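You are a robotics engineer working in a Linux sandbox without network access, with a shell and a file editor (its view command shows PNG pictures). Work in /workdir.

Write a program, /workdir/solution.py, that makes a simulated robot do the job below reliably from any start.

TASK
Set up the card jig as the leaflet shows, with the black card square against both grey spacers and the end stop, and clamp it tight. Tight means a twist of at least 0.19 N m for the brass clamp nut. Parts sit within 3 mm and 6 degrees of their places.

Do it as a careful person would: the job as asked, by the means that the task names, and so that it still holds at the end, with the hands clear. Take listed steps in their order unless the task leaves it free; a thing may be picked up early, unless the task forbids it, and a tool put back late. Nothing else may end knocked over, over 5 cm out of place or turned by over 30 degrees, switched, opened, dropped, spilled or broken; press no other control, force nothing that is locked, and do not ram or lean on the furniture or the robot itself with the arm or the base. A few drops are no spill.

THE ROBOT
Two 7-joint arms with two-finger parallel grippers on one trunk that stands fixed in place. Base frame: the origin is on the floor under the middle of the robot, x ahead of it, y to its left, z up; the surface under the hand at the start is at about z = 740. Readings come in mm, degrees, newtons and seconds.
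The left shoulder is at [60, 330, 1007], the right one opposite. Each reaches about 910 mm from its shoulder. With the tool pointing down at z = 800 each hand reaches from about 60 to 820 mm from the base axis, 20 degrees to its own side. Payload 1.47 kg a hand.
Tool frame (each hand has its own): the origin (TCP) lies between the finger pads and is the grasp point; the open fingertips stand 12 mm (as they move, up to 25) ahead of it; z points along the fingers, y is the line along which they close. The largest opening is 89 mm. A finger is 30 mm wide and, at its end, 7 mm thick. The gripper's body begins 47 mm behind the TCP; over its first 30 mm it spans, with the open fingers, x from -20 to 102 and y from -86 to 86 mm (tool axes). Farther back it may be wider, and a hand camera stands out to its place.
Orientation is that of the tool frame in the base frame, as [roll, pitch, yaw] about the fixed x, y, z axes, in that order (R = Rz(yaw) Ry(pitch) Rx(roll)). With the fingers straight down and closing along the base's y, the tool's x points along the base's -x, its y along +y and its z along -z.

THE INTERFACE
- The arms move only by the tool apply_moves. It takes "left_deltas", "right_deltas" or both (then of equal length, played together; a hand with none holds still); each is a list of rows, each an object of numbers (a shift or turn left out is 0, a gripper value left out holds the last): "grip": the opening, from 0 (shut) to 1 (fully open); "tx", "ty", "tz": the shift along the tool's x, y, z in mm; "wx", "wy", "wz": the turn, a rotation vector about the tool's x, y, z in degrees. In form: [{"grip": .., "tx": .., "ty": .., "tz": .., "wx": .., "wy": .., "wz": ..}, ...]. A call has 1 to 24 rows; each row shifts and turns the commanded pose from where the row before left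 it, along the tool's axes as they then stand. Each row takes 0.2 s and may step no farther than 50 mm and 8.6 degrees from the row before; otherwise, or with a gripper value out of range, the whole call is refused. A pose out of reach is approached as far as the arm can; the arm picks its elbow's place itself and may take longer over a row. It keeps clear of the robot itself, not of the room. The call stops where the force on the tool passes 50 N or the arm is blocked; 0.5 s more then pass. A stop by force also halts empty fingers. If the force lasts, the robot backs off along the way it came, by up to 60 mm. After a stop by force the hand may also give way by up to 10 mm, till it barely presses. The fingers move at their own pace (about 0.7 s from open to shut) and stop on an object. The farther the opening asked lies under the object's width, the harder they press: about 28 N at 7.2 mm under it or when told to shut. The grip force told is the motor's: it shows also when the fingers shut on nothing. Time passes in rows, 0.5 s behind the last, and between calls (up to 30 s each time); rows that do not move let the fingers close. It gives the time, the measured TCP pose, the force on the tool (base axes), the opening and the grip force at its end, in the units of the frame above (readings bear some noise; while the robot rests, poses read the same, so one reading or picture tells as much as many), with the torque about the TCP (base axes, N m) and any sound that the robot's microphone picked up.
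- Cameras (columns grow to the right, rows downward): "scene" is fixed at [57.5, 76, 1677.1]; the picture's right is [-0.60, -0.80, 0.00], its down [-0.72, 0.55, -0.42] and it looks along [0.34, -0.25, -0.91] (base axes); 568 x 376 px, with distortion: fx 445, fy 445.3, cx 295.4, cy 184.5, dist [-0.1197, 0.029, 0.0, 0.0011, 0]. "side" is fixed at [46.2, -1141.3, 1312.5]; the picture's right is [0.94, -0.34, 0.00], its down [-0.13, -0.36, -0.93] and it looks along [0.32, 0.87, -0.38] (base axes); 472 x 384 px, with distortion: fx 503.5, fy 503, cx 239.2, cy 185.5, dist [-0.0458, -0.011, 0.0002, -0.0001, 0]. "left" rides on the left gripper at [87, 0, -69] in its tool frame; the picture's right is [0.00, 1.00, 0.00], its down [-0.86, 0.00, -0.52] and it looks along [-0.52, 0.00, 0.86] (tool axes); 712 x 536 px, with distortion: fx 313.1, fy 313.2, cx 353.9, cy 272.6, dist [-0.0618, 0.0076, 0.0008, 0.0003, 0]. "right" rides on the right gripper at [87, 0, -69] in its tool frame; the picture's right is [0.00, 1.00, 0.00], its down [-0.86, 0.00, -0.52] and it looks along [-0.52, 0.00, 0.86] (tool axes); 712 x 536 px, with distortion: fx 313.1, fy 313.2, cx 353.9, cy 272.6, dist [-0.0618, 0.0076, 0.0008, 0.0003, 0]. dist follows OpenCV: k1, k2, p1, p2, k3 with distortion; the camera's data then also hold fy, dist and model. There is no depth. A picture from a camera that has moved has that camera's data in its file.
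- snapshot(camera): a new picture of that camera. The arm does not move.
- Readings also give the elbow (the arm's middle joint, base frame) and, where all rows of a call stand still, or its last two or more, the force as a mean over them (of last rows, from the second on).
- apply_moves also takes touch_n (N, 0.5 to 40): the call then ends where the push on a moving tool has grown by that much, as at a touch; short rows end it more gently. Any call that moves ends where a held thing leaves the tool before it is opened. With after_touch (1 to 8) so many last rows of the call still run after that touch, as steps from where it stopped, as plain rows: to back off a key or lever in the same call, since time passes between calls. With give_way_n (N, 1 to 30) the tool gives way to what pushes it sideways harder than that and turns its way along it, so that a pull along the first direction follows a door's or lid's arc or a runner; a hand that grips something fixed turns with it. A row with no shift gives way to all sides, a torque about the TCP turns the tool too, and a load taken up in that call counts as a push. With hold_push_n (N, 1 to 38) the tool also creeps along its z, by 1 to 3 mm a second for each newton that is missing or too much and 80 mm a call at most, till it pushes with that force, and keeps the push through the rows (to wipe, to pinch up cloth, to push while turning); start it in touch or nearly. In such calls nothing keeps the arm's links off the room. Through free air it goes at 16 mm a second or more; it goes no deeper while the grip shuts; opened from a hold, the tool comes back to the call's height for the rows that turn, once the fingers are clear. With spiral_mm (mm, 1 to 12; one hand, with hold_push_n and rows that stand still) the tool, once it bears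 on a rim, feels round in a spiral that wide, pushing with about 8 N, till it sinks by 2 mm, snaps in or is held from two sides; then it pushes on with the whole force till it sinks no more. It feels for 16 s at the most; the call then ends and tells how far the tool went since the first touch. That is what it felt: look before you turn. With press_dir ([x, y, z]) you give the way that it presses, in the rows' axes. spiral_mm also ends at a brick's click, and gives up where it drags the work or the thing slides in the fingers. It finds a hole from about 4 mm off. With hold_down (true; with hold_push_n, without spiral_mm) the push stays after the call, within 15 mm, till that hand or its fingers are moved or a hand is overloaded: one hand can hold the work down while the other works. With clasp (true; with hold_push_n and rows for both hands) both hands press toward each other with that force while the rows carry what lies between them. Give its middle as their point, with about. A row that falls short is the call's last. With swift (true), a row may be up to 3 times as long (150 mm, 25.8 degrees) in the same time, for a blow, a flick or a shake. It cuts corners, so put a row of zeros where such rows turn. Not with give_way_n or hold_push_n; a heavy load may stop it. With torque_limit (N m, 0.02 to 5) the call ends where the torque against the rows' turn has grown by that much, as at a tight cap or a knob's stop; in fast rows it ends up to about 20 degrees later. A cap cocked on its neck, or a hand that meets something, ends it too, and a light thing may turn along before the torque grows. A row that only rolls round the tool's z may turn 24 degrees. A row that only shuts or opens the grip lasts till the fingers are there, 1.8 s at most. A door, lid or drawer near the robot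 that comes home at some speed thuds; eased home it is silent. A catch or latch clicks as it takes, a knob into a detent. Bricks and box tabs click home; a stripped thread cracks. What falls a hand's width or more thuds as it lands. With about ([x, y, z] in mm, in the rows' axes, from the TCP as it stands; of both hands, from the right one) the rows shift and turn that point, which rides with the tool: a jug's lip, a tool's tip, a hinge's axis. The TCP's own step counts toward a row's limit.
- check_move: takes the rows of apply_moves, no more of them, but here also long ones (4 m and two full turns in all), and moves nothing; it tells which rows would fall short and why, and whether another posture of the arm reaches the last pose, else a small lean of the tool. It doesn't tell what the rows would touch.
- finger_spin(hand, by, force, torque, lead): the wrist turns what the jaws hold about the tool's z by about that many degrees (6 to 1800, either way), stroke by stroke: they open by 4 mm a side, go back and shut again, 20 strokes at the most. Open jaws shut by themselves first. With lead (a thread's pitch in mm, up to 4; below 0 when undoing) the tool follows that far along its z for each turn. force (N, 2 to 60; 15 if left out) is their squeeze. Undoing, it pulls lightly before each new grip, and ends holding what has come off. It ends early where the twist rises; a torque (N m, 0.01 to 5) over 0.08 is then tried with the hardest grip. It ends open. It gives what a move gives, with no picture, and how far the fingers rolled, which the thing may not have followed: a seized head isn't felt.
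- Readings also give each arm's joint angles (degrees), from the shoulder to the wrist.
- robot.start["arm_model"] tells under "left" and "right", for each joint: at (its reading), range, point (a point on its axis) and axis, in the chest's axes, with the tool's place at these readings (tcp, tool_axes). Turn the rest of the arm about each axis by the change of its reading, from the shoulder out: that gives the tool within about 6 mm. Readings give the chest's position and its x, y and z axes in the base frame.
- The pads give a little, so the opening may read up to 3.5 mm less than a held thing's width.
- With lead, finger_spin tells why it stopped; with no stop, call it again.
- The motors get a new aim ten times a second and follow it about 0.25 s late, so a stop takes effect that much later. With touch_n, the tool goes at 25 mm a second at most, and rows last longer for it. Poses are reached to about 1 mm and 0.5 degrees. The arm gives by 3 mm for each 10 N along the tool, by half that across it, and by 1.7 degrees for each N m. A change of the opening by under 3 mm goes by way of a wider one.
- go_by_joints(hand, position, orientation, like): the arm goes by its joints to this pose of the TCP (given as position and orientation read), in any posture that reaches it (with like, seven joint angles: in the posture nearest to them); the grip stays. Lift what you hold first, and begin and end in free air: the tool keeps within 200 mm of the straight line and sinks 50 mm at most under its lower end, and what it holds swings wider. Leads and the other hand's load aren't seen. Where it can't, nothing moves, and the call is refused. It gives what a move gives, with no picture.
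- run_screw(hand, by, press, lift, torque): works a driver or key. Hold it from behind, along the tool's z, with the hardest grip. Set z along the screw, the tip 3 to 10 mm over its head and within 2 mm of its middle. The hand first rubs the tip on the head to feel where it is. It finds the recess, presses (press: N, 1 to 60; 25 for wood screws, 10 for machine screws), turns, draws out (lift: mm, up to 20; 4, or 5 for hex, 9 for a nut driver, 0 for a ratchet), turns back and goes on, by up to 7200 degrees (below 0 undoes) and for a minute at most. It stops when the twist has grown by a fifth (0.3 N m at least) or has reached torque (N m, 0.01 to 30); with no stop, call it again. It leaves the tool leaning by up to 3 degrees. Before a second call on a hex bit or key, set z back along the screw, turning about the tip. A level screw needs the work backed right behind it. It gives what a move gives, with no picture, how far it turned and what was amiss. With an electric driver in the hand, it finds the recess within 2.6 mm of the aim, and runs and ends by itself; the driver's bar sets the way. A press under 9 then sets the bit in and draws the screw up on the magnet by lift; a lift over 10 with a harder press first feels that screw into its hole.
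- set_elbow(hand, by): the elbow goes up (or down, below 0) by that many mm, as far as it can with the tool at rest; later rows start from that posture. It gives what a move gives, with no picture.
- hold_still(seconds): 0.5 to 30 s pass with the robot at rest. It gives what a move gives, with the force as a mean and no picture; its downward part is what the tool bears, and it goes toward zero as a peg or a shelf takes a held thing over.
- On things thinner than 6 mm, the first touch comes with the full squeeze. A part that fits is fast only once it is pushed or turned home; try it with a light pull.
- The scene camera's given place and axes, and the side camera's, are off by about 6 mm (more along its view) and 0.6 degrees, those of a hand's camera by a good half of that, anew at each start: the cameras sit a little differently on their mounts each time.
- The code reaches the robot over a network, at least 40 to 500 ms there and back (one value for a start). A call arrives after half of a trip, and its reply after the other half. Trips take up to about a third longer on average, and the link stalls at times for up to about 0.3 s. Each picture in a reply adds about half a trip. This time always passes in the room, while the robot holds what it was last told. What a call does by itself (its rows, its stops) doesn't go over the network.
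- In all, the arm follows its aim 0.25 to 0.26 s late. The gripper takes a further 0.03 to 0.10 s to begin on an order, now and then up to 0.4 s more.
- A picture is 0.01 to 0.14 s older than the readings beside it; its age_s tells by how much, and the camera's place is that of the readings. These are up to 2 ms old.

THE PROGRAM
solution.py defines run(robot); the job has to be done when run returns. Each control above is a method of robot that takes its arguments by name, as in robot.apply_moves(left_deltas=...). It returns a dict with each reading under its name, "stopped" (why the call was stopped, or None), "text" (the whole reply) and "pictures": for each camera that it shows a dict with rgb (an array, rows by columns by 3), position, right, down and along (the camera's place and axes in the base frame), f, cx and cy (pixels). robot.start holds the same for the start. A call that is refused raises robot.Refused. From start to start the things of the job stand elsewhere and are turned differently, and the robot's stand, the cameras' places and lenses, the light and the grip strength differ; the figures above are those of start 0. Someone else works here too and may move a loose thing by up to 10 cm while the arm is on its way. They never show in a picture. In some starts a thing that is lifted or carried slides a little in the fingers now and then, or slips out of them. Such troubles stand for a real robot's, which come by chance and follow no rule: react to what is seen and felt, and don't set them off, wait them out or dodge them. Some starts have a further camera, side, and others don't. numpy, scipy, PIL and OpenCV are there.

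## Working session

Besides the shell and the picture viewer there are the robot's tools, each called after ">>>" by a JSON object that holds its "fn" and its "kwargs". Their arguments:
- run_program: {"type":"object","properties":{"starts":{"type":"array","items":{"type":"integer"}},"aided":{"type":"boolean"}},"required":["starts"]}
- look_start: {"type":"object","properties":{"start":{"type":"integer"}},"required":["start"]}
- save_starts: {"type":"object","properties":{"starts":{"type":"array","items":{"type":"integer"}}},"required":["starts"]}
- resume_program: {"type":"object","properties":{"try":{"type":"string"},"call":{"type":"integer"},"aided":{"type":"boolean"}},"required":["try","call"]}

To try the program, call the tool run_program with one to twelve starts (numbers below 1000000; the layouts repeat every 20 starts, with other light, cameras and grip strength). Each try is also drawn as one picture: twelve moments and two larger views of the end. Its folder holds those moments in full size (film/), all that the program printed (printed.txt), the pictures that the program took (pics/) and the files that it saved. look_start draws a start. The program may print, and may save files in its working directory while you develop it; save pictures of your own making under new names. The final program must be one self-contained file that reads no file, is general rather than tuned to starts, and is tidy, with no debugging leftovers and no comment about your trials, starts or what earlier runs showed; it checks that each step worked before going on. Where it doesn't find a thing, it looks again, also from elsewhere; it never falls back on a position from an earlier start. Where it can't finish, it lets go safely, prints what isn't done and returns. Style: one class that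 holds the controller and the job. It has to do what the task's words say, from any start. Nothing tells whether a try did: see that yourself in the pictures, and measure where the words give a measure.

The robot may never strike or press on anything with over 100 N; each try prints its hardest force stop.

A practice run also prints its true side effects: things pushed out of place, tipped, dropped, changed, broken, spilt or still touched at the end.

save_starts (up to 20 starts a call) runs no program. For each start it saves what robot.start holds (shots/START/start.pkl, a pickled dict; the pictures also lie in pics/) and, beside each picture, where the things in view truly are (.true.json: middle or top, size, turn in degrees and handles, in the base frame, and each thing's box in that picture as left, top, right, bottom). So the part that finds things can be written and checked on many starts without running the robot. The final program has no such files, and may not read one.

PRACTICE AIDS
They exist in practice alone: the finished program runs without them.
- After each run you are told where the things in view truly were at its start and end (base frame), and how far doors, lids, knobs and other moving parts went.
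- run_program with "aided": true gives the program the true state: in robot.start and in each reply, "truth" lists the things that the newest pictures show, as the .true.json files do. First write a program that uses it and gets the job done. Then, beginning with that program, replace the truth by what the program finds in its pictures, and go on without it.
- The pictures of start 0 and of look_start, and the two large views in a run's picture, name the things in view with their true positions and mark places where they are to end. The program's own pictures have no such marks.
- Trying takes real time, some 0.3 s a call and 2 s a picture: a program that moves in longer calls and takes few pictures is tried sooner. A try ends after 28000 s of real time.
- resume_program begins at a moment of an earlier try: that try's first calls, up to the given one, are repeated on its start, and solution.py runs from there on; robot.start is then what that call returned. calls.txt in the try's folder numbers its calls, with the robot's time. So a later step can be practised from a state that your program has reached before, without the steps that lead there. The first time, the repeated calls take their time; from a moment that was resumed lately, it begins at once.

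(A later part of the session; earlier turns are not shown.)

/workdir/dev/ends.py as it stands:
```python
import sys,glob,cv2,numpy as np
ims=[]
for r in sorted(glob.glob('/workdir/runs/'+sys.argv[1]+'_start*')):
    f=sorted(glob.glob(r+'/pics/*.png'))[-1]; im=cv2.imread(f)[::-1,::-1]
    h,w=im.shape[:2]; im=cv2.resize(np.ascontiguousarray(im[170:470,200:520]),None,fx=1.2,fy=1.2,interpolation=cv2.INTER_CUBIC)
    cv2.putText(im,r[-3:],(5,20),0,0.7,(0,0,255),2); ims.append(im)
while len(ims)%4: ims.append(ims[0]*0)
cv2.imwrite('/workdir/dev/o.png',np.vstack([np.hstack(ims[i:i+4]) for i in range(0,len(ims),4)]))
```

View /workdir/dev/o.png

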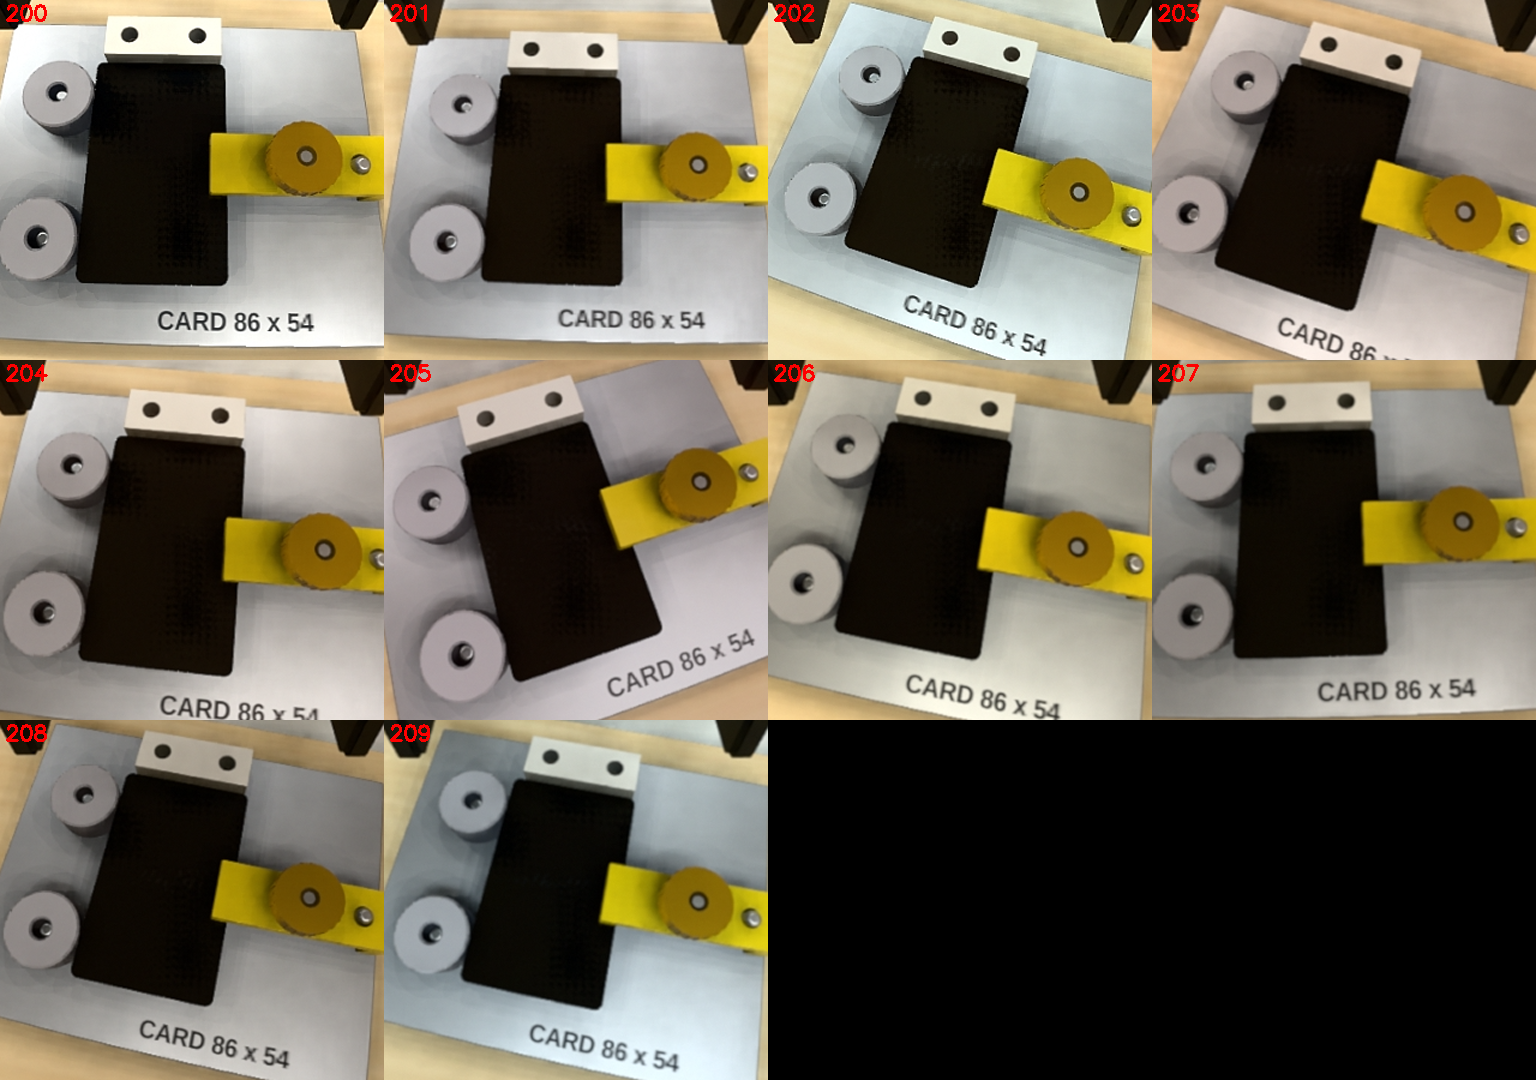

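>>> {"fn": "run_program", "kwargs": {"starts": [210,211,212,213,214,215,216,217,218,219]}}

```text
start 210: the program ran to its end; ended at 890 s after 291 calls; force stops 0; side effects: none; picture: runs/030_start210/film.png
truly, at the start (base frame, mm): riser block middle [409.0, 97.0, 754.0], turned -88.0 degrees; end stop middle [446.0, -209.0, 758.0], turned 68.0 degrees; grey spacer middle [607.0, 318.0, 748.0], turned -147.0 degrees; grey spacer middle [615.0, 201.0, 748.0], turned -89.0 degrees; metal card middle [513.0, 95.0, 760.0], turned -90.0 degrees; toe clamp middle [539.0, -206.0, 759.0], turned -18.0 degrees; brass clamp nut middle [378.0, 18.0, 755.0], turned -176.0 degrees; jig plate middle [472.0, -51.0, 771.0], turned -90.0 degrees; card jig board middle [465.0, -55.0, 751.0], turned -90.0 degrees; suction cup middle [397.0, 345.0, 759.0], turned -90.0 degrees; card jig leaflet middle [709.0, -59.0, 864.0], turned -91.0 degrees; guide bush middle [397.0, 285.0, 758.0], turned -90.0 degrees; steel flange nut middle [397.0, 405.0, 755.0], turned -90.0 degrees; flange stand middle [487.0, 388.0, 787.0], turned -90.0 degrees; cup stem middle [505.0, 245.0, 770.0], turned -90.0 degrees; suction head board middle [465.0, 375.0, 755.0], turned -90.0 degrees
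truly, at the end (base frame, mm): riser block middle [470.0, -43.0, 766.0], turned -91.0 degrees; end stop middle [522.0, -44.0, 770.0], turned 89.0 degrees; grey spacer middle [442.0, 0.0, 768.0], turned 125.0 degrees; grey spacer middle [498.0, -1.0, 768.0], turned -11.0 degrees; metal card middle [470.0, -42.0, 772.0], turned -91.0 degrees; toe clamp middle [469.0, -96.0, 770.0], turned -90.0 degrees; brass clamp nut middle [469.0, -93.0, 788.0], turned -153.0 degrees; suction cup middle [397.0, 345.0, 759.0], turned -90.0 degrees; guide bush middle [397.0, 285.0, 758.0], turned -90.0 degrees; steel flange nut middle [397.0, 405.0, 755.0], turned -90.0 degrees; steel flange nut middle [397.0, 465.0, 755.0], turned -90.0 degrees; flange stand middle [487.0, 388.0, 787.0], turned -90.0 degrees; suction head board middle [465.0, 375.0, 755.0], turned -90.0 degrees; flange disc middle [415.0, 200.0, 752.0], turned -80.0 degrees; cup stem middle [505.0, 245.0, 770.0], turned -90.0 degrees; hose fitting middle [505.0, 185.0, 765.0], turned -90.0 degrees
The riser block is in its place.
The grey spacer is in its place.
The grey spacer is in its place.
The end stop is in its place.
The black card is in its place.
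The toe clamp is in its place.
The brass nut is in its place.
The card is square and clamped tight.

start 211: the program ran to its end; ended at 796 s after 276 calls; force stops 0; side effects: none; picture: runs/030_start211/film.png
truly, at the start (base frame, mm): riser block middle [544.0, 86.0, 751.0], turned 83.0 degrees; end stop middle [360.0, -145.0, 758.0], turned 125.0 degrees; grey spacer middle [558.0, 433.0, 748.0], turned -117.0 degrees; grey spacer middle [562.0, 238.0, 748.0], turned 131.0 degrees; metal card middle [463.0, 145.0, 760.0], turned -90.0 degrees; toe clamp middle [537.0, -145.0, 745.0], turned 82.0 degrees; brass clamp nut middle [320.0, 21.0, 755.0], turned -40.0 degrees; jig plate middle [423.0, 0.0, 771.0], turned -90.0 degrees; card jig board middle [415.0, -5.0, 751.0], turned -90.0 degrees; card jig leaflet middle [685.0, -5.0, 864.0], turned -90.0 degrees; cup stem middle [455.0, 295.0, 770.0], turned -90.0 degrees; guide bush middle [347.0, 335.0, 758.0], turned -90.0 degrees; hose fitting middle [455.0, 235.0, 765.0], turned -90.0 degrees; flange disc middle [365.0, 250.0, 752.0], turned -80.0 degrees; suction cup middle [347.0, 395.0, 759.0], turned -90.0 degrees; flange stand middle [437.0, 438.0, 787.0], turned -90.0 degrees
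truly, at the end (base frame, mm): riser block middle [420.0, 7.0, 766.0], turned 90.0 degrees; end stop middle [473.0, 7.0, 770.0], turned 90.0 degrees; grey spacer middle [392.0, 49.0, 768.0], turned 144.0 degrees; grey spacer middle [448.0, 49.0, 768.0], turned -144.0 degrees; metal card middle [421.0, 8.0, 772.0], turned -90.0 degrees; toe clamp middle [419.0, -46.0, 770.0], turned -90.0 degrees; brass clamp nut middle [420.0, -43.0, 788.0], turned -8.0 degrees; suction cup middle [347.0, 395.0, 759.0], turned -90.0 degrees; guide bush middle [347.0, 335.0, 758.0], turned -90.0 degrees; steel flange nut middle [347.0, 455.0, 755.0], turned -90.0 degrees; cup stem middle [455.0, 295.0, 770.0], turned -90.0 degrees; flange stand middle [437.0, 438.0, 787.0], turned -90.0 degrees; suction head board middle [415.0, 425.0, 755.0], turned -90.0 degrees; flange disc middle [365.0, 250.0, 752.0], turned -80.0 degrees; steel flange nut middle [347.0, 515.0, 755.0], turned -90.0 degrees; hose fitting middle [455.0, 235.0, 765.0], turned -90.0 degrees
truly, parts that move: amber laser shield slides from 0 (shut) to 165 (open) mm: 165 at the start, 165 to 165 on the way, 165 at the end
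The riser block is in its place.
The grey spacer is in its place.
The grey spacer is in its place.
The end stop is in its place.
The black card is in its place.
The toe clamp is in its place.
The brass nut is in its place.
The card is square and clamped tight.

start 212: the program ran to its end; ended at 798 s after 310 calls; force stops 0; side effects: none; picture: runs/030_start212/film.png
truly, at the start (base frame, mm): riser block middle [486.0, 48.0, 754.0], turned -18.0 degrees; end stop middle [488.0, -227.0, 758.0], turned 135.0 degrees; grey spacer middle [710.0, 192.0, 748.0], turned -14.0 degrees; grey spacer middle [702.0, 142.0, 748.0], turned -10.0 degrees; metal card middle [613.0, 45.0, 760.0], turned -90.0 degrees; toe clamp middle [710.0, -269.0, 751.0], turned -125.0 degrees; brass clamp nut middle [701.0, -56.0, 747.0], turned -179.0 degrees; guide bush middle [497.0, 235.0, 758.0], turned -90.0 degrees; suction cup middle [497.0, 295.0, 759.0], turned -90.0 degrees; steel flange nut middle [497.0, 355.0, 755.0], turned -90.0 degrees; cup stem middle [605.0, 195.0, 770.0], turned -90.0 degrees; flange disc middle [515.0, 150.0, 752.0], turned -80.0 degrees; flange stand middle [587.0, 338.0, 787.0], turned -90.0 degrees; suction head board middle [565.0, 325.0, 755.0], turned -90.0 degrees; hose fitting middle [605.0, 135.0, 765.0], turned -90.0 degrees; steel flange nut middle [497.0, 415.0, 755.0], turned -90.0 degrees
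truly, at the end (base frame, mm): riser block middle [570.0, -93.0, 766.0], turned -90.0 degrees; end stop middle [623.0, -93.0, 770.0], turned 89.0 degrees; grey spacer middle [542.0, -50.0, 768.0], turned -107.0 degrees; grey spacer middle [598.0, -50.0, 768.0], turned 21.0 degrees; metal card middle [571.0, -92.0, 772.0], turned -91.0 degrees; toe clamp middle [570.0, -147.0, 770.0], turned -90.0 degrees; brass clamp nut middle [570.0, -143.0, 788.0], turned -159.0 degrees; suction cup middle [497.0, 295.0, 759.0], turned -90.0 degrees; steel flange nut middle [497.0, 355.0, 755.0], turned -90.0 degrees; guide bush middle [497.0, 235.0, 758.0], turned -90.0 degrees; steel flange nut middle [497.0, 415.0, 755.0], turned -90.0 degrees; flange stand middle [587.0, 338.0, 787.0], turned -90.0 degrees; suction head board middle [565.0, 325.0, 755.0], turned -90.0 degrees; flange disc middle [515.0, 150.0, 752.0], turned -80.0 degrees; suction arm middle [562.0, 503.0, 761.0], turned 0.0 degrees; cup stem middle [605.0, 195.0, 770.0], turned -90.0 degrees
The riser block is in its place.
The grey spacer is in its place.
The grey spacer is in its place.
The end stop is in its place.
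The black card is in its place.
The toe clamp is in its place.
The brass nut is in its place.
The card is square and clamped tight.

start 213: the program ran to its end; ended at 667 s after 243 calls; force stops 0; side effects: none; picture: runs/030_start213/film.png
truly, at the start (base frame, mm): riser block middle [359.0, 47.0, 754.0], turned -88.0 degrees; end stop middle [403.0, -218.0, 758.0], turned 16.0 degrees; grey spacer middle [561.0, 206.0, 748.0], turned 17.0 degrees; grey spacer middle [551.0, 104.0, 748.0], turned -154.0 degrees; metal card middle [463.0, 45.0, 760.0], turned -90.0 degrees; toe clamp middle [467.0, -233.0, 759.0], turned 101.0 degrees; brass clamp nut middle [557.0, -142.0, 747.0], turned 68.0 degrees; cup stem middle [455.0, 195.0, 770.0], turned -90.0 degrees; flange stand middle [437.0, 338.0, 787.0], turned -90.0 degrees; hose fitting middle [455.0, 135.0, 765.0], turned -90.0 degrees; suction head board middle [415.0, 325.0, 755.0], turned -90.0 degrees; suction cup middle [347.0, 295.0, 759.0], turned -90.0 degrees; guide bush middle [347.0, 235.0, 758.0], turned -90.0 degrees; jig plate middle [422.0, -101.0, 771.0], turned -90.0 degrees; card jig board middle [415.0, -105.0, 751.0], turned -90.0 degrees; steel flange nut middle [347.0, 355.0, 755.0], turned -90.0 degrees
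truly, at the end (base frame, mm): riser block middle [420.0, -94.0, 766.0], turned -90.0 degrees; end stop middle [472.0, -94.0, 770.0], turned 90.0 degrees; grey spacer middle [392.0, -50.0, 768.0], turned -59.0 degrees; grey spacer middle [448.0, -51.0, 768.0], turned -72.0 degrees; metal card middle [420.0, -92.0, 772.0], turned -90.0 degrees; toe clamp middle [419.0, -147.0, 770.0], turned -90.0 degrees; brass clamp nut middle [419.0, -143.0, 788.0], turned 96.0 degrees; suction cup middle [347.0, 295.0, 759.0], turned -90.0 degrees; steel flange nut middle [347.0, 355.0, 755.0], turned -90.0 degrees; guide bush middle [347.0, 235.0, 758.0], turned -90.0 degrees; flange stand middle [437.0, 338.0, 787.0], turned -90.0 degrees; steel flange nut middle [347.0, 415.0, 755.0], turned -90.0 degrees; suction head board middle [415.0, 325.0, 755.0], turned -90.0 degrees; cup stem middle [455.0, 195.0, 770.0], turned -90.0 degrees; suction arm middle [412.0, 503.0, 761.0], turned 0.0 degrees; flange disc middle [365.0, 150.0, 752.0], turned -80.0 degrees
The riser block is in its place.
The grey spacer is in its place.
The grey spacer is in its place.
The end stop is in its place.
The black card is in its place.
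The toe clamp is in its place.
The brass nut is in its place.
The card is square and clamped tight.

start 214: the program ran to its end; ended at 859 s after 278 calls; force stops 0; side effects: none; picture: runs/030_start214/film.png
truly, at the start (base frame, mm): riser block middle [430.0, -50.0, 754.0], turned 59.0 degrees; end stop middle [460.0, -345.0, 758.0], turned -95.0 degrees; grey spacer middle [608.0, 125.0, 748.0], turned -32.0 degrees; grey spacer middle [606.0, 60.0, 748.0], turned -19.0 degrees; metal card middle [513.0, -55.0, 760.0], turned -90.0 degrees; toe clamp middle [574.0, -345.0, 749.0], turned -124.0 degrees; brass clamp nut middle [586.0, -257.0, 747.0], turned 12.0 degrees; cup stem middle [505.0, 95.0, 770.0], turned -90.0 degrees; guide bush middle [397.0, 135.0, 758.0], turned -90.0 degrees; hose fitting middle [505.0, 35.0, 765.0], turned -90.0 degrees; suction cup middle [397.0, 195.0, 759.0], turned -90.0 degrees; flange disc middle [415.0, 50.0, 752.0], turned -80.0 degrees; flange stand middle [487.0, 238.0, 787.0], turned -90.0 degrees; jig plate middle [472.0, -201.0, 771.0], turned -90.0 degrees; suction head board middle [465.0, 225.0, 755.0], turned -90.0 degrees; steel flange nut middle [397.0, 255.0, 755.0], turned -90.0 degrees
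truly, at the end (base frame, mm): riser block middle [470.0, -193.0, 766.0], turned 90.0 degrees; end stop middle [522.0, -194.0, 770.0], turned -91.0 degrees; grey spacer middle [442.0, -151.0, 768.0], turned -109.0 degrees; grey spacer middle [498.0, -151.0, 768.0], turned 58.0 degrees; metal card middle [470.0, -192.0, 772.0], turned -91.0 degrees; toe clamp middle [470.0, -247.0, 770.0], turned -90.0 degrees; brass clamp nut middle [469.0, -243.0, 788.0], turned -98.0 degrees; steel flange nut middle [397.0, 315.0, 755.0], turned -90.0 degrees; steel flange nut middle [397.0, 255.0, 755.0], turned -90.0 degrees; suction arm middle [462.0, 403.0, 761.0], turned 0.0 degrees; suction cup middle [397.0, 195.0, 759.0], turned -90.0 degrees; flange stand middle [487.0, 238.0, 787.0], turned -90.0 degrees; suction head board middle [465.0, 225.0, 755.0], turned -90.0 degrees; guide bush middle [397.0, 135.0, 758.0], turned -90.0 degrees; cup stem middle [505.0, 95.0, 770.0], turned -90.0 degrees; suction head leaflet middle [457.0, 636.0, 851.0], turned -90.0 degrees
truly, parts that move: amber laser shield slides from 0 (shut) to 165 (open) mm: 165 at the start, 165 to 165 on the way, 165 at the end
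The riser block is in its place.
The grey spacer is in its place.
The grey spacer is in its place.
The end stop is in its place.
The black card is in its place.
The toe clamp is in its place.
The brass nut is in its place.
The card is square and clamped tight.

start 215: the program ran to its end; ended at 870 s after 261 calls; force stops 0; side effects: none; picture: runs/030_start215/film.png
truly, at the start (base frame, mm): riser block middle [459.0, 47.0, 754.0], turned -88.0 degrees; end stop middle [518.0, -252.0, 758.0], turned 71.0 degrees; grey spacer middle [648.0, 227.0, 748.0], turned 9.0 degrees; grey spacer middle [653.0, 102.0, 748.0], turned 138.0 degrees; metal card middle [563.0, 45.0, 760.0], turned -90.0 degrees; toe clamp middle [645.0, -110.0, 745.0], turned -69.0 degrees; brass clamp nut middle [425.0, -146.0, 755.0], turned -1.0 degrees; guide bush middle [447.0, 235.0, 758.0], turned -90.0 degrees; flange disc middle [465.0, 150.0, 752.0], turned -80.0 degrees; cup stem middle [555.0, 195.0, 770.0], turned -90.0 degrees; jig plate middle [522.0, -101.0, 771.0], turned -90.0 degrees; hose fitting middle [555.0, 135.0, 765.0], turned -90.0 degrees; suction cup middle [447.0, 295.0, 759.0], turned -90.0 degrees; card jig board middle [515.0, -105.0, 751.0], turned -90.0 degrees; steel flange nut middle [447.0, 355.0, 755.0], turned -90.0 degrees; suction head board middle [515.0, 325.0, 755.0], turned -90.0 degrees
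truly, at the end (base frame, mm): riser block middle [520.0, -93.0, 766.0], turned -90.0 degrees; end stop middle [573.0, -93.0, 770.0], turned 90.0 degrees; grey spacer middle [492.0, -51.0, 768.0], turned -72.0 degrees; grey spacer middle [548.0, -51.0, 768.0], turned -144.0 degrees; metal card middle [520.0, -92.0, 772.0], turned -90.0 degrees; toe clamp middle [520.0, -147.0, 770.0], turned -90.0 degrees; brass clamp nut middle [520.0, -144.0, 788.0], turned 22.0 degrees; suction cup middle [447.0, 295.0, 759.0], turned -90.0 degrees; steel flange nut middle [447.0, 355.0, 755.0], turned -90.0 degrees; guide bush middle [447.0, 235.0, 758.0], turned -90.0 degrees; steel flange nut middle [447.0, 415.0, 755.0], turned -90.0 degrees; flange stand middle [537.0, 338.0, 787.0], turned -90.0 degrees; suction head board middle [515.0, 325.0, 755.0], turned -90.0 degrees; flange disc middle [465.0, 150.0, 752.0], turned -80.0 degrees; suction arm middle [512.0, 503.0, 761.0], turned 0.0 degrees; cup stem middle [555.0, 195.0, 770.0], turned -90.0 degrees
The riser block is in its place.
The grey spacer is in its place.
The grey spacer is in its place.
The end stop is in its place.
The black card is in its place.
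The toe clamp is in its place.
The brass nut is in its place.
The card is square and clamped tight.

start 216: the program ran to its end; ended at 777 s after 262 calls; force stops 0; side effects: none; picture: runs/030_start216/film.png
truly, at the start (base frame, mm): riser block middle [438.0, 40.0, 754.0], turned -88.0 degrees; end stop middle [460.0, -245.0, 758.0], turned -95.0 degrees; grey spacer middle [618.0, 200.0, 748.0], turned 168.0 degrees; grey spacer middle [604.0, 58.0, 748.0], turned -88.0 degrees; metal card middle [513.0, 45.0, 760.0], turned -90.0 degrees; toe clamp middle [574.0, -270.0, 749.0], turned 114.0 degrees; brass clamp nut middle [367.0, -160.0, 755.0], turned -127.0 degrees; cup stem middle [505.0, 195.0, 770.0], turned -90.0 degrees; hose fitting middle [505.0, 135.0, 765.0], turned -90.0 degrees; flange disc middle [415.0, 150.0, 752.0], turned -80.0 degrees; guide bush middle [397.0, 235.0, 758.0], turned -90.0 degrees; suction cup middle [397.0, 295.0, 759.0], turned -90.0 degrees; suction head board middle [465.0, 325.0, 755.0], turned -90.0 degrees; flange stand middle [487.0, 338.0, 787.0], turned -90.0 degrees; jig plate middle [472.0, -101.0, 771.0], turned -90.0 degrees; steel flange nut middle [397.0, 355.0, 755.0], turned -90.0 degrees
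truly, at the end (base frame, mm): riser block middle [470.0, -93.0, 766.0], turned -90.0 degrees; end stop middle [523.0, -93.0, 770.0], turned -90.0 degrees; grey spacer middle [442.0, -51.0, 768.0], turned 74.0 degrees; grey spacer middle [498.0, -51.0, 768.0], turned -3.0 degrees; metal card middle [471.0, -92.0, 772.0], turned -90.0 degrees; toe clamp middle [470.0, -147.0, 770.0], turned -90.0 degrees; brass clamp nut middle [470.0, -143.0, 788.0], turned -95.0 degrees; suction cup middle [397.0, 295.0, 759.0], turned -90.0 degrees; steel flange nut middle [397.0, 355.0, 755.0], turned -90.0 degrees; guide bush middle [397.0, 235.0, 758.0], turned -90.0 degrees; steel flange nut middle [397.0, 415.0, 755.0], turned -90.0 degrees; flange stand middle [487.0, 338.0, 787.0], turned -90.0 degrees; suction head board middle [465.0, 325.0, 755.0], turned -90.0 degrees; cup stem middle [505.0, 195.0, 770.0], turned -90.0 degrees; flange disc middle [415.0, 150.0, 752.0], turned -80.0 degrees; suction arm middle [462.0, 503.0, 761.0], turned 0.0 degrees
The riser block is in its place.
The grey spacer is in its place.
The grey spacer is in its place.
The end stop is in its place.
The black card is in its place.
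The toe clamp is in its place.
The brass nut is in its place.
The card is square and clamped tight.

start 217: the program ran to its end; ended at 802 s after 295 calls; force stops 0; side effects: none; picture: runs/030_start217/film.png
truly, at the start (base frame, mm): riser block middle [309.0, -53.0, 754.0], turned -88.0 degrees; end stop middle [302.0, -329.0, 758.0], turned 32.0 degrees; grey spacer middle [514.0, 183.0, 748.0], turned -51.0 degrees; grey spacer middle [496.0, 57.0, 748.0], turned -81.0 degrees; metal card middle [413.0, -55.0, 760.0], turned -90.0 degrees; toe clamp middle [483.0, -352.0, 749.0], turned -158.0 degrees; brass clamp nut middle [407.0, -345.0, 755.0], turned 75.0 degrees; cup stem middle [405.0, 95.0, 770.0], turned -90.0 degrees; hose fitting middle [405.0, 35.0, 765.0], turned -90.0 degrees; flange disc middle [315.0, 50.0, 752.0], turned -80.0 degrees; guide bush middle [297.0, 135.0, 758.0], turned -90.0 degrees; flange stand middle [387.0, 238.0, 787.0], turned -90.0 degrees; metal card middle [619.0, 91.0, 742.0], turned -90.0 degrees; metal card middle [619.0, 91.0, 741.0], turned -91.0 degrees; metal card middle [618.0, 90.0, 740.0], turned -90.0 degrees; suction head board middle [365.0, 225.0, 755.0], turned -90.0 degrees
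truly, at the end (base frame, mm): riser block middle [370.0, -194.0, 766.0], turned 90.0 degrees; end stop middle [423.0, -194.0, 770.0], turned -90.0 degrees; grey spacer middle [342.0, -151.0, 768.0], turned -115.0 degrees; grey spacer middle [398.0, -151.0, 768.0], turned 0.0 degrees; metal card middle [371.0, -192.0, 772.0], turned -90.0 degrees; toe clamp middle [370.0, -247.0, 770.0], turned -90.0 degrees; brass clamp nut middle [370.0, -244.0, 788.0], turned 95.0 degrees; steel flange nut middle [297.0, 315.0, 755.0], turned -90.0 degrees; suction arm middle [362.0, 403.0, 761.0], turned 0.0 degrees; flange stand middle [387.0, 238.0, 787.0], turned -90.0 degrees; steel flange nut middle [297.0, 255.0, 755.0], turned -90.0 degrees; suction cup middle [297.0, 195.0, 759.0], turned -90.0 degrees; suction head board middle [365.0, 225.0, 755.0], turned -90.0 degrees; guide bush middle [297.0, 135.0, 758.0], turned -90.0 degrees; cup stem middle [405.0, 95.0, 770.0], turned -90.0 degrees; suction head leaflet middle [357.0, 636.0, 851.0], turned -90.0 degrees
The riser block is in its place.
The grey spacer is in its place.
The grey spacer is in its place.
The end stop is in its place.
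The black card is in its place.
The toe clamp is in its place.
The brass nut is in its place.
The card is square and clamped tight.

start 218: the program ran to its end; ended at 780 s after 255 calls; force stops 0; side effects: none; picture: runs/030_start218/film.png
truly, at the start (base frame, mm): riser block middle [451.0, 5.0, 754.0], turned 79.0 degrees; end stop middle [510.0, -295.0, 758.0], turned -95.0 degrees; grey spacer middle [649.0, 223.0, 748.0], turned 115.0 degrees; grey spacer middle [653.0, 19.0, 748.0], turned 159.0 degrees; metal card middle [563.0, -5.0, 760.0], turned -90.0 degrees; toe clamp middle [639.0, -167.0, 745.0], turned -97.0 degrees; brass clamp nut middle [600.0, -319.0, 755.0], turned 99.0 degrees; flange disc middle [465.0, 100.0, 752.0], turned -80.0 degrees; cup stem middle [555.0, 145.0, 770.0], turned -90.0 degrees; hose fitting middle [555.0, 85.0, 765.0], turned -90.0 degrees; guide bush middle [447.0, 185.0, 758.0], turned -90.0 degrees; jig plate middle [522.0, -151.0, 771.0], turned -90.0 degrees; card jig board middle [515.0, -155.0, 751.0], turned -90.0 degrees; suction cup middle [447.0, 245.0, 759.0], turned -90.0 degrees; suction head board middle [515.0, 275.0, 755.0], turned -90.0 degrees; steel flange nut middle [447.0, 305.0, 755.0], turned -90.0 degrees
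truly, at the end (base frame, mm): riser block middle [520.0, -144.0, 766.0], turned 90.0 degrees; end stop middle [573.0, -143.0, 770.0], turned -91.0 degrees; grey spacer middle [492.0, -101.0, 768.0], turned 35.0 degrees; grey spacer middle [548.0, -101.0, 768.0], turned -137.0 degrees; metal card middle [521.0, -142.0, 772.0], turned -91.0 degrees; toe clamp middle [520.0, -196.0, 770.0], turned -90.0 degrees; brass clamp nut middle [520.0, -193.0, 788.0], turned 77.0 degrees; steel flange nut middle [447.0, 305.0, 755.0], turned -90.0 degrees; steel flange nut middle [447.0, 365.0, 755.0], turned -90.0 degrees; suction cup middle [447.0, 245.0, 759.0], turned -90.0 degrees; guide bush middle [447.0, 185.0, 758.0], turned -90.0 degrees; flange stand middle [537.0, 288.0, 787.0], turned -90.0 degrees; suction arm middle [512.0, 453.0, 761.0], turned 0.0 degrees; suction head board middle [515.0, 275.0, 755.0], turned -90.0 degrees; flange disc middle [465.0, 100.0, 752.0], turned -80.0 degrees; cup stem middle [555.0, 145.0, 770.0], turned -90.0 degrees
The riser block is in its place.
The grey spacer is in its place.
The grey spacer is in its place.
The end stop is in its place.
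The black card is in its place.
The toe clamp is in its place.
The brass nut is in its place.
The card is square and clamped tight.

start 219: the program ran to its end; ended at 666 s after 255 calls; force stops 0; side effects: none; picture: runs/030_start219/film.png
truly, at the start (base frame, mm): riser block middle [447.0, 12.0, 754.0], turned 90.0 degrees; end stop middle [527.0, -319.0, 758.0], turned 99.0 degrees; grey spacer middle [649.0, 235.0, 748.0], turned 105.0 degrees; grey spacer middle [653.0, 63.0, 748.0], turned 14.0 degrees; metal card middle [563.0, -5.0, 760.0], turned -90.0 degrees; toe clamp middle [627.0, -299.0, 749.0], turned -164.0 degrees; brass clamp nut middle [425.0, -101.0, 755.0], turned 30.0 degrees; jig plate middle [522.0, -151.0, 771.0], turned -90.0 degrees; card jig board middle [515.0, -155.0, 751.0], turned -90.0 degrees; guide bush middle [447.0, 185.0, 758.0], turned -90.0 degrees; cup stem middle [555.0, 145.0, 770.0], turned -90.0 degrees; suction cup middle [447.0, 245.0, 759.0], turned -90.0 degrees; flange disc middle [465.0, 100.0, 752.0], turned -80.0 degrees; hose fitting middle [555.0, 85.0, 765.0], turned -90.0 degrees; steel flange nut middle [447.0, 305.0, 755.0], turned -90.0 degrees; flange stand middle [537.0, 288.0, 787.0], turned -90.0 degrees
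truly, at the end (base frame, mm): riser block middle [520.0, -144.0, 766.0], turned 90.0 degrees; end stop middle [572.0, -144.0, 770.0], turned 90.0 degrees; grey spacer middle [492.0, -101.0, 768.0], turned 9.0 degrees; grey spacer middle [548.0, -101.0, 768.0], turned 73.0 degrees; metal card middle [520.0, -142.0, 772.0], turned -90.0 degrees; toe clamp middle [520.0, -197.0, 770.0], turned -90.0 degrees; brass clamp nut middle [519.0, -193.0, 788.0], turned 52.0 degrees; steel flange nut middle [447.0, 305.0, 755.0], turned -90.0 degrees; steel flange nut middle [447.0, 365.0, 755.0], turned -90.0 degrees; suction cup middle [447.0, 245.0, 759.0], turned -90.0 degrees; guide bush middle [447.0, 185.0, 758.0], turned -90.0 degrees; flange stand middle [537.0, 288.0, 787.0], turned -90.0 degrees; suction arm middle [512.0, 453.0, 761.0], turned 0.0 degrees; suction head board middle [515.0, 275.0, 755.0], turned -90.0 degrees; flange disc middle [465.0, 100.0, 752.0], turned -80.0 degrees; cup stem middle [555.0, 145.0, 770.0], turned -90.0 degrees
The riser block is in its place.
The grey spacer is in its place.
The grey spacer is in its place.
The end stop is in its place.
The black card is in its place.
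The toe clamp is in its place.
The brass nut is in its place.
The card is square and clamped tight.
```

```bash
cd /workdir; python dev/ends.py 030; md5sum solution.py; grep -c "dev logging\|_DROP\[" solution.py; grep -n "^import\|^from" solution.py; grep -h -c "slipped" runs/029_*/printed.txt runs/030_*/printed.txt | tr '\n' ' '; echo
```

```text
ea7ca226001096da2c1508d99fcc4409  solution.py
1
8:from contextlib import suppress
9:from functools import cache
10:from itertools import product
11:from types import SimpleNamespace
13:import cv2
14:import numpy as np
15:from numpy.linalg import inv as inverse, norm
16:from scipy.ndimage import gaussian_filter
17:from scipy.optimize import least_squares, minimize
18:from scipy.spatial.transform import Rotation
1 0 2 0 0 0 0 0 0 0 0 0 0 0 0 0 0 0 0 0 
```

View /workdir/dev/o.png

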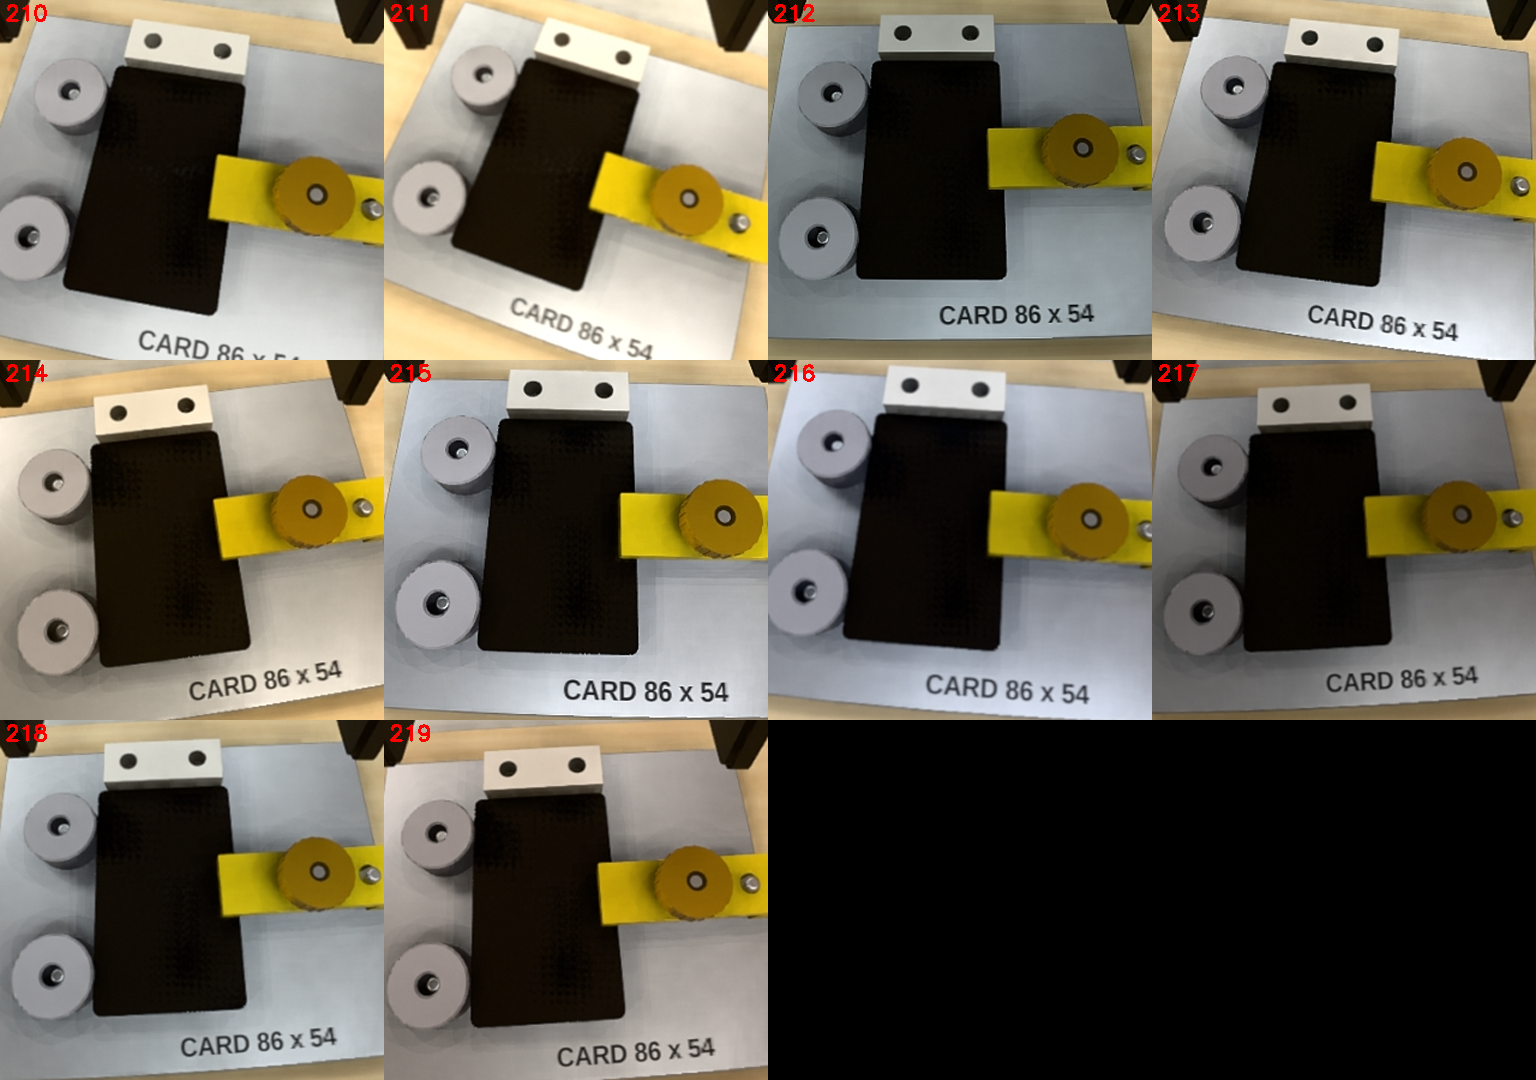

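```bash
cd /workdir && md5sum solution.py && wc -l solution.py && python3 -m py_compile solution.py && echo compiled && grep -n "dev logging\|_DROP\[" solution.py; grep -n "truth\|open(\|imwrite\|pickle\|np\.load\|np\.save" solution.py; grep -n "^class \|^def " solution.py; tail -5 solution.py
```

```text
ea7ca226001096da2c1508d99fcc4409  solution.py
1657 solution.py
compiled
1516:        home = pose((*seat[:2, 3] + np.array(CARD_DROP[:2]) - (2, 0), 0), turn) @ pose(-card[:3, 3] * (1, 1, 0))
23:def pose(at=(0, 0, 0), yaw=0.0, pitch=0.0, roll=0.0):
31:def nudge(step):
39:def step_of(matrix):
44:def apply(matrix, points):
48:def raised(matrix, height):
52:def downward(at, yaw=0.0, lean=0.0):
58:def heading(tool):
63:def tilt(matrix):
68:def wrap(angle):
72:def turned(matrix, turn):
77:def apart(one, other):
82:def between(start, goal, pace, turn=None):
96:def block(low, high, is_round=False):
102:def placed(matrix, solids):
106:def clearance(points, solids):
116:def floor_under(points, solids):
125:def hidden(points, eye, solids):
142:def edge(start, end, one, other, graze=0.17, margin=1.5):
155:def circle(radius, sides, x=0.0, y=0.0):
160:def rectangle(length, width):
164:def prism(outline, bottom, top, graze=0.17, margin=1.5):
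177:def bores(places, radius, bottom, top):
187:def on_side(edges):
193:class Part(SimpleNamespace):
198:def make_part(name, size, colour, edges, holes, bore, depths, rests, is_round=False, solids=None, play=5.0):
262:def make_step(part, at, yaw, pin_top, home=2.5):
278:def card_gaps(card, seated):
298:def fingertip(opening):
303:def hand_solids(opening):
313:def hand_points(narrow, wide):
328:def inside(part, matrix, solids, depth=0):
333:def same_place(part, one, other):
338:def nearest_rest(part, matrix):
343:def pinches(card):
352:def holds(part, matrix, purpose):
383:def squeezed(part, held):
394:def tippings(part, lie):
407:def make_view(picture, camera, blind=()):
415:def reframed(view, matrix):
420:def behind(view, solids):
425:def project(view, points):
436:def sample(view, pixels):
441:def colours_at(view, points):
445:def in_sight(view, points):
452:def find_edges(view, points, directions, reach):
473:def showing(part, matrix, view):
486:def match_edges(part, matrix, edges, view, reach):
493:def evidence(part, matrix, view):
505:def fit_part(part, guess, views, spread, reaches=(6, 4, 2.5, 1.5), axes=None):
542:def fit_resting(part, guess, views, floors):
553:def plate_outline(eye):
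563:def woodiness(view, jig):
572:def fit_plate(views, jig, calibrating=False):
606:def leaflet_frame(foot, lean, yaw):
611:def find_leaflet(views):
634:def fixed_view(picture):
641:def ground_grid(low, high, z, pitch):
647:def spot_plate(view):
674:def find_white(view):
681:def warmth_of(colours):
685:def has_colour(colours, name):
704:def aim_of(view):
710:def edge_field(tones):
716:def make_map(view, white, reach):
733:def map_cells(chart, places, points):
743:def edge_match(chart, part, matrix, places):
767:def likeness(part, matrix, view, white):
787:def shows_hub(nut, view, uneven=0.14):
796:def guesses(part, rest, chart, cells, floors, taken):
817:def spot(part, rests, chart, view, floors, taken, bar):
844:def leanings(part, steep):
856:def survey(parts, sought, view, white, reach, floors, taken, bar):
882:class Unfinished(Exception):
886:class CardJig:
1656:def run(robot):
            self.park(self.active)


def run(robot):
    CardJig(robot).run()
```

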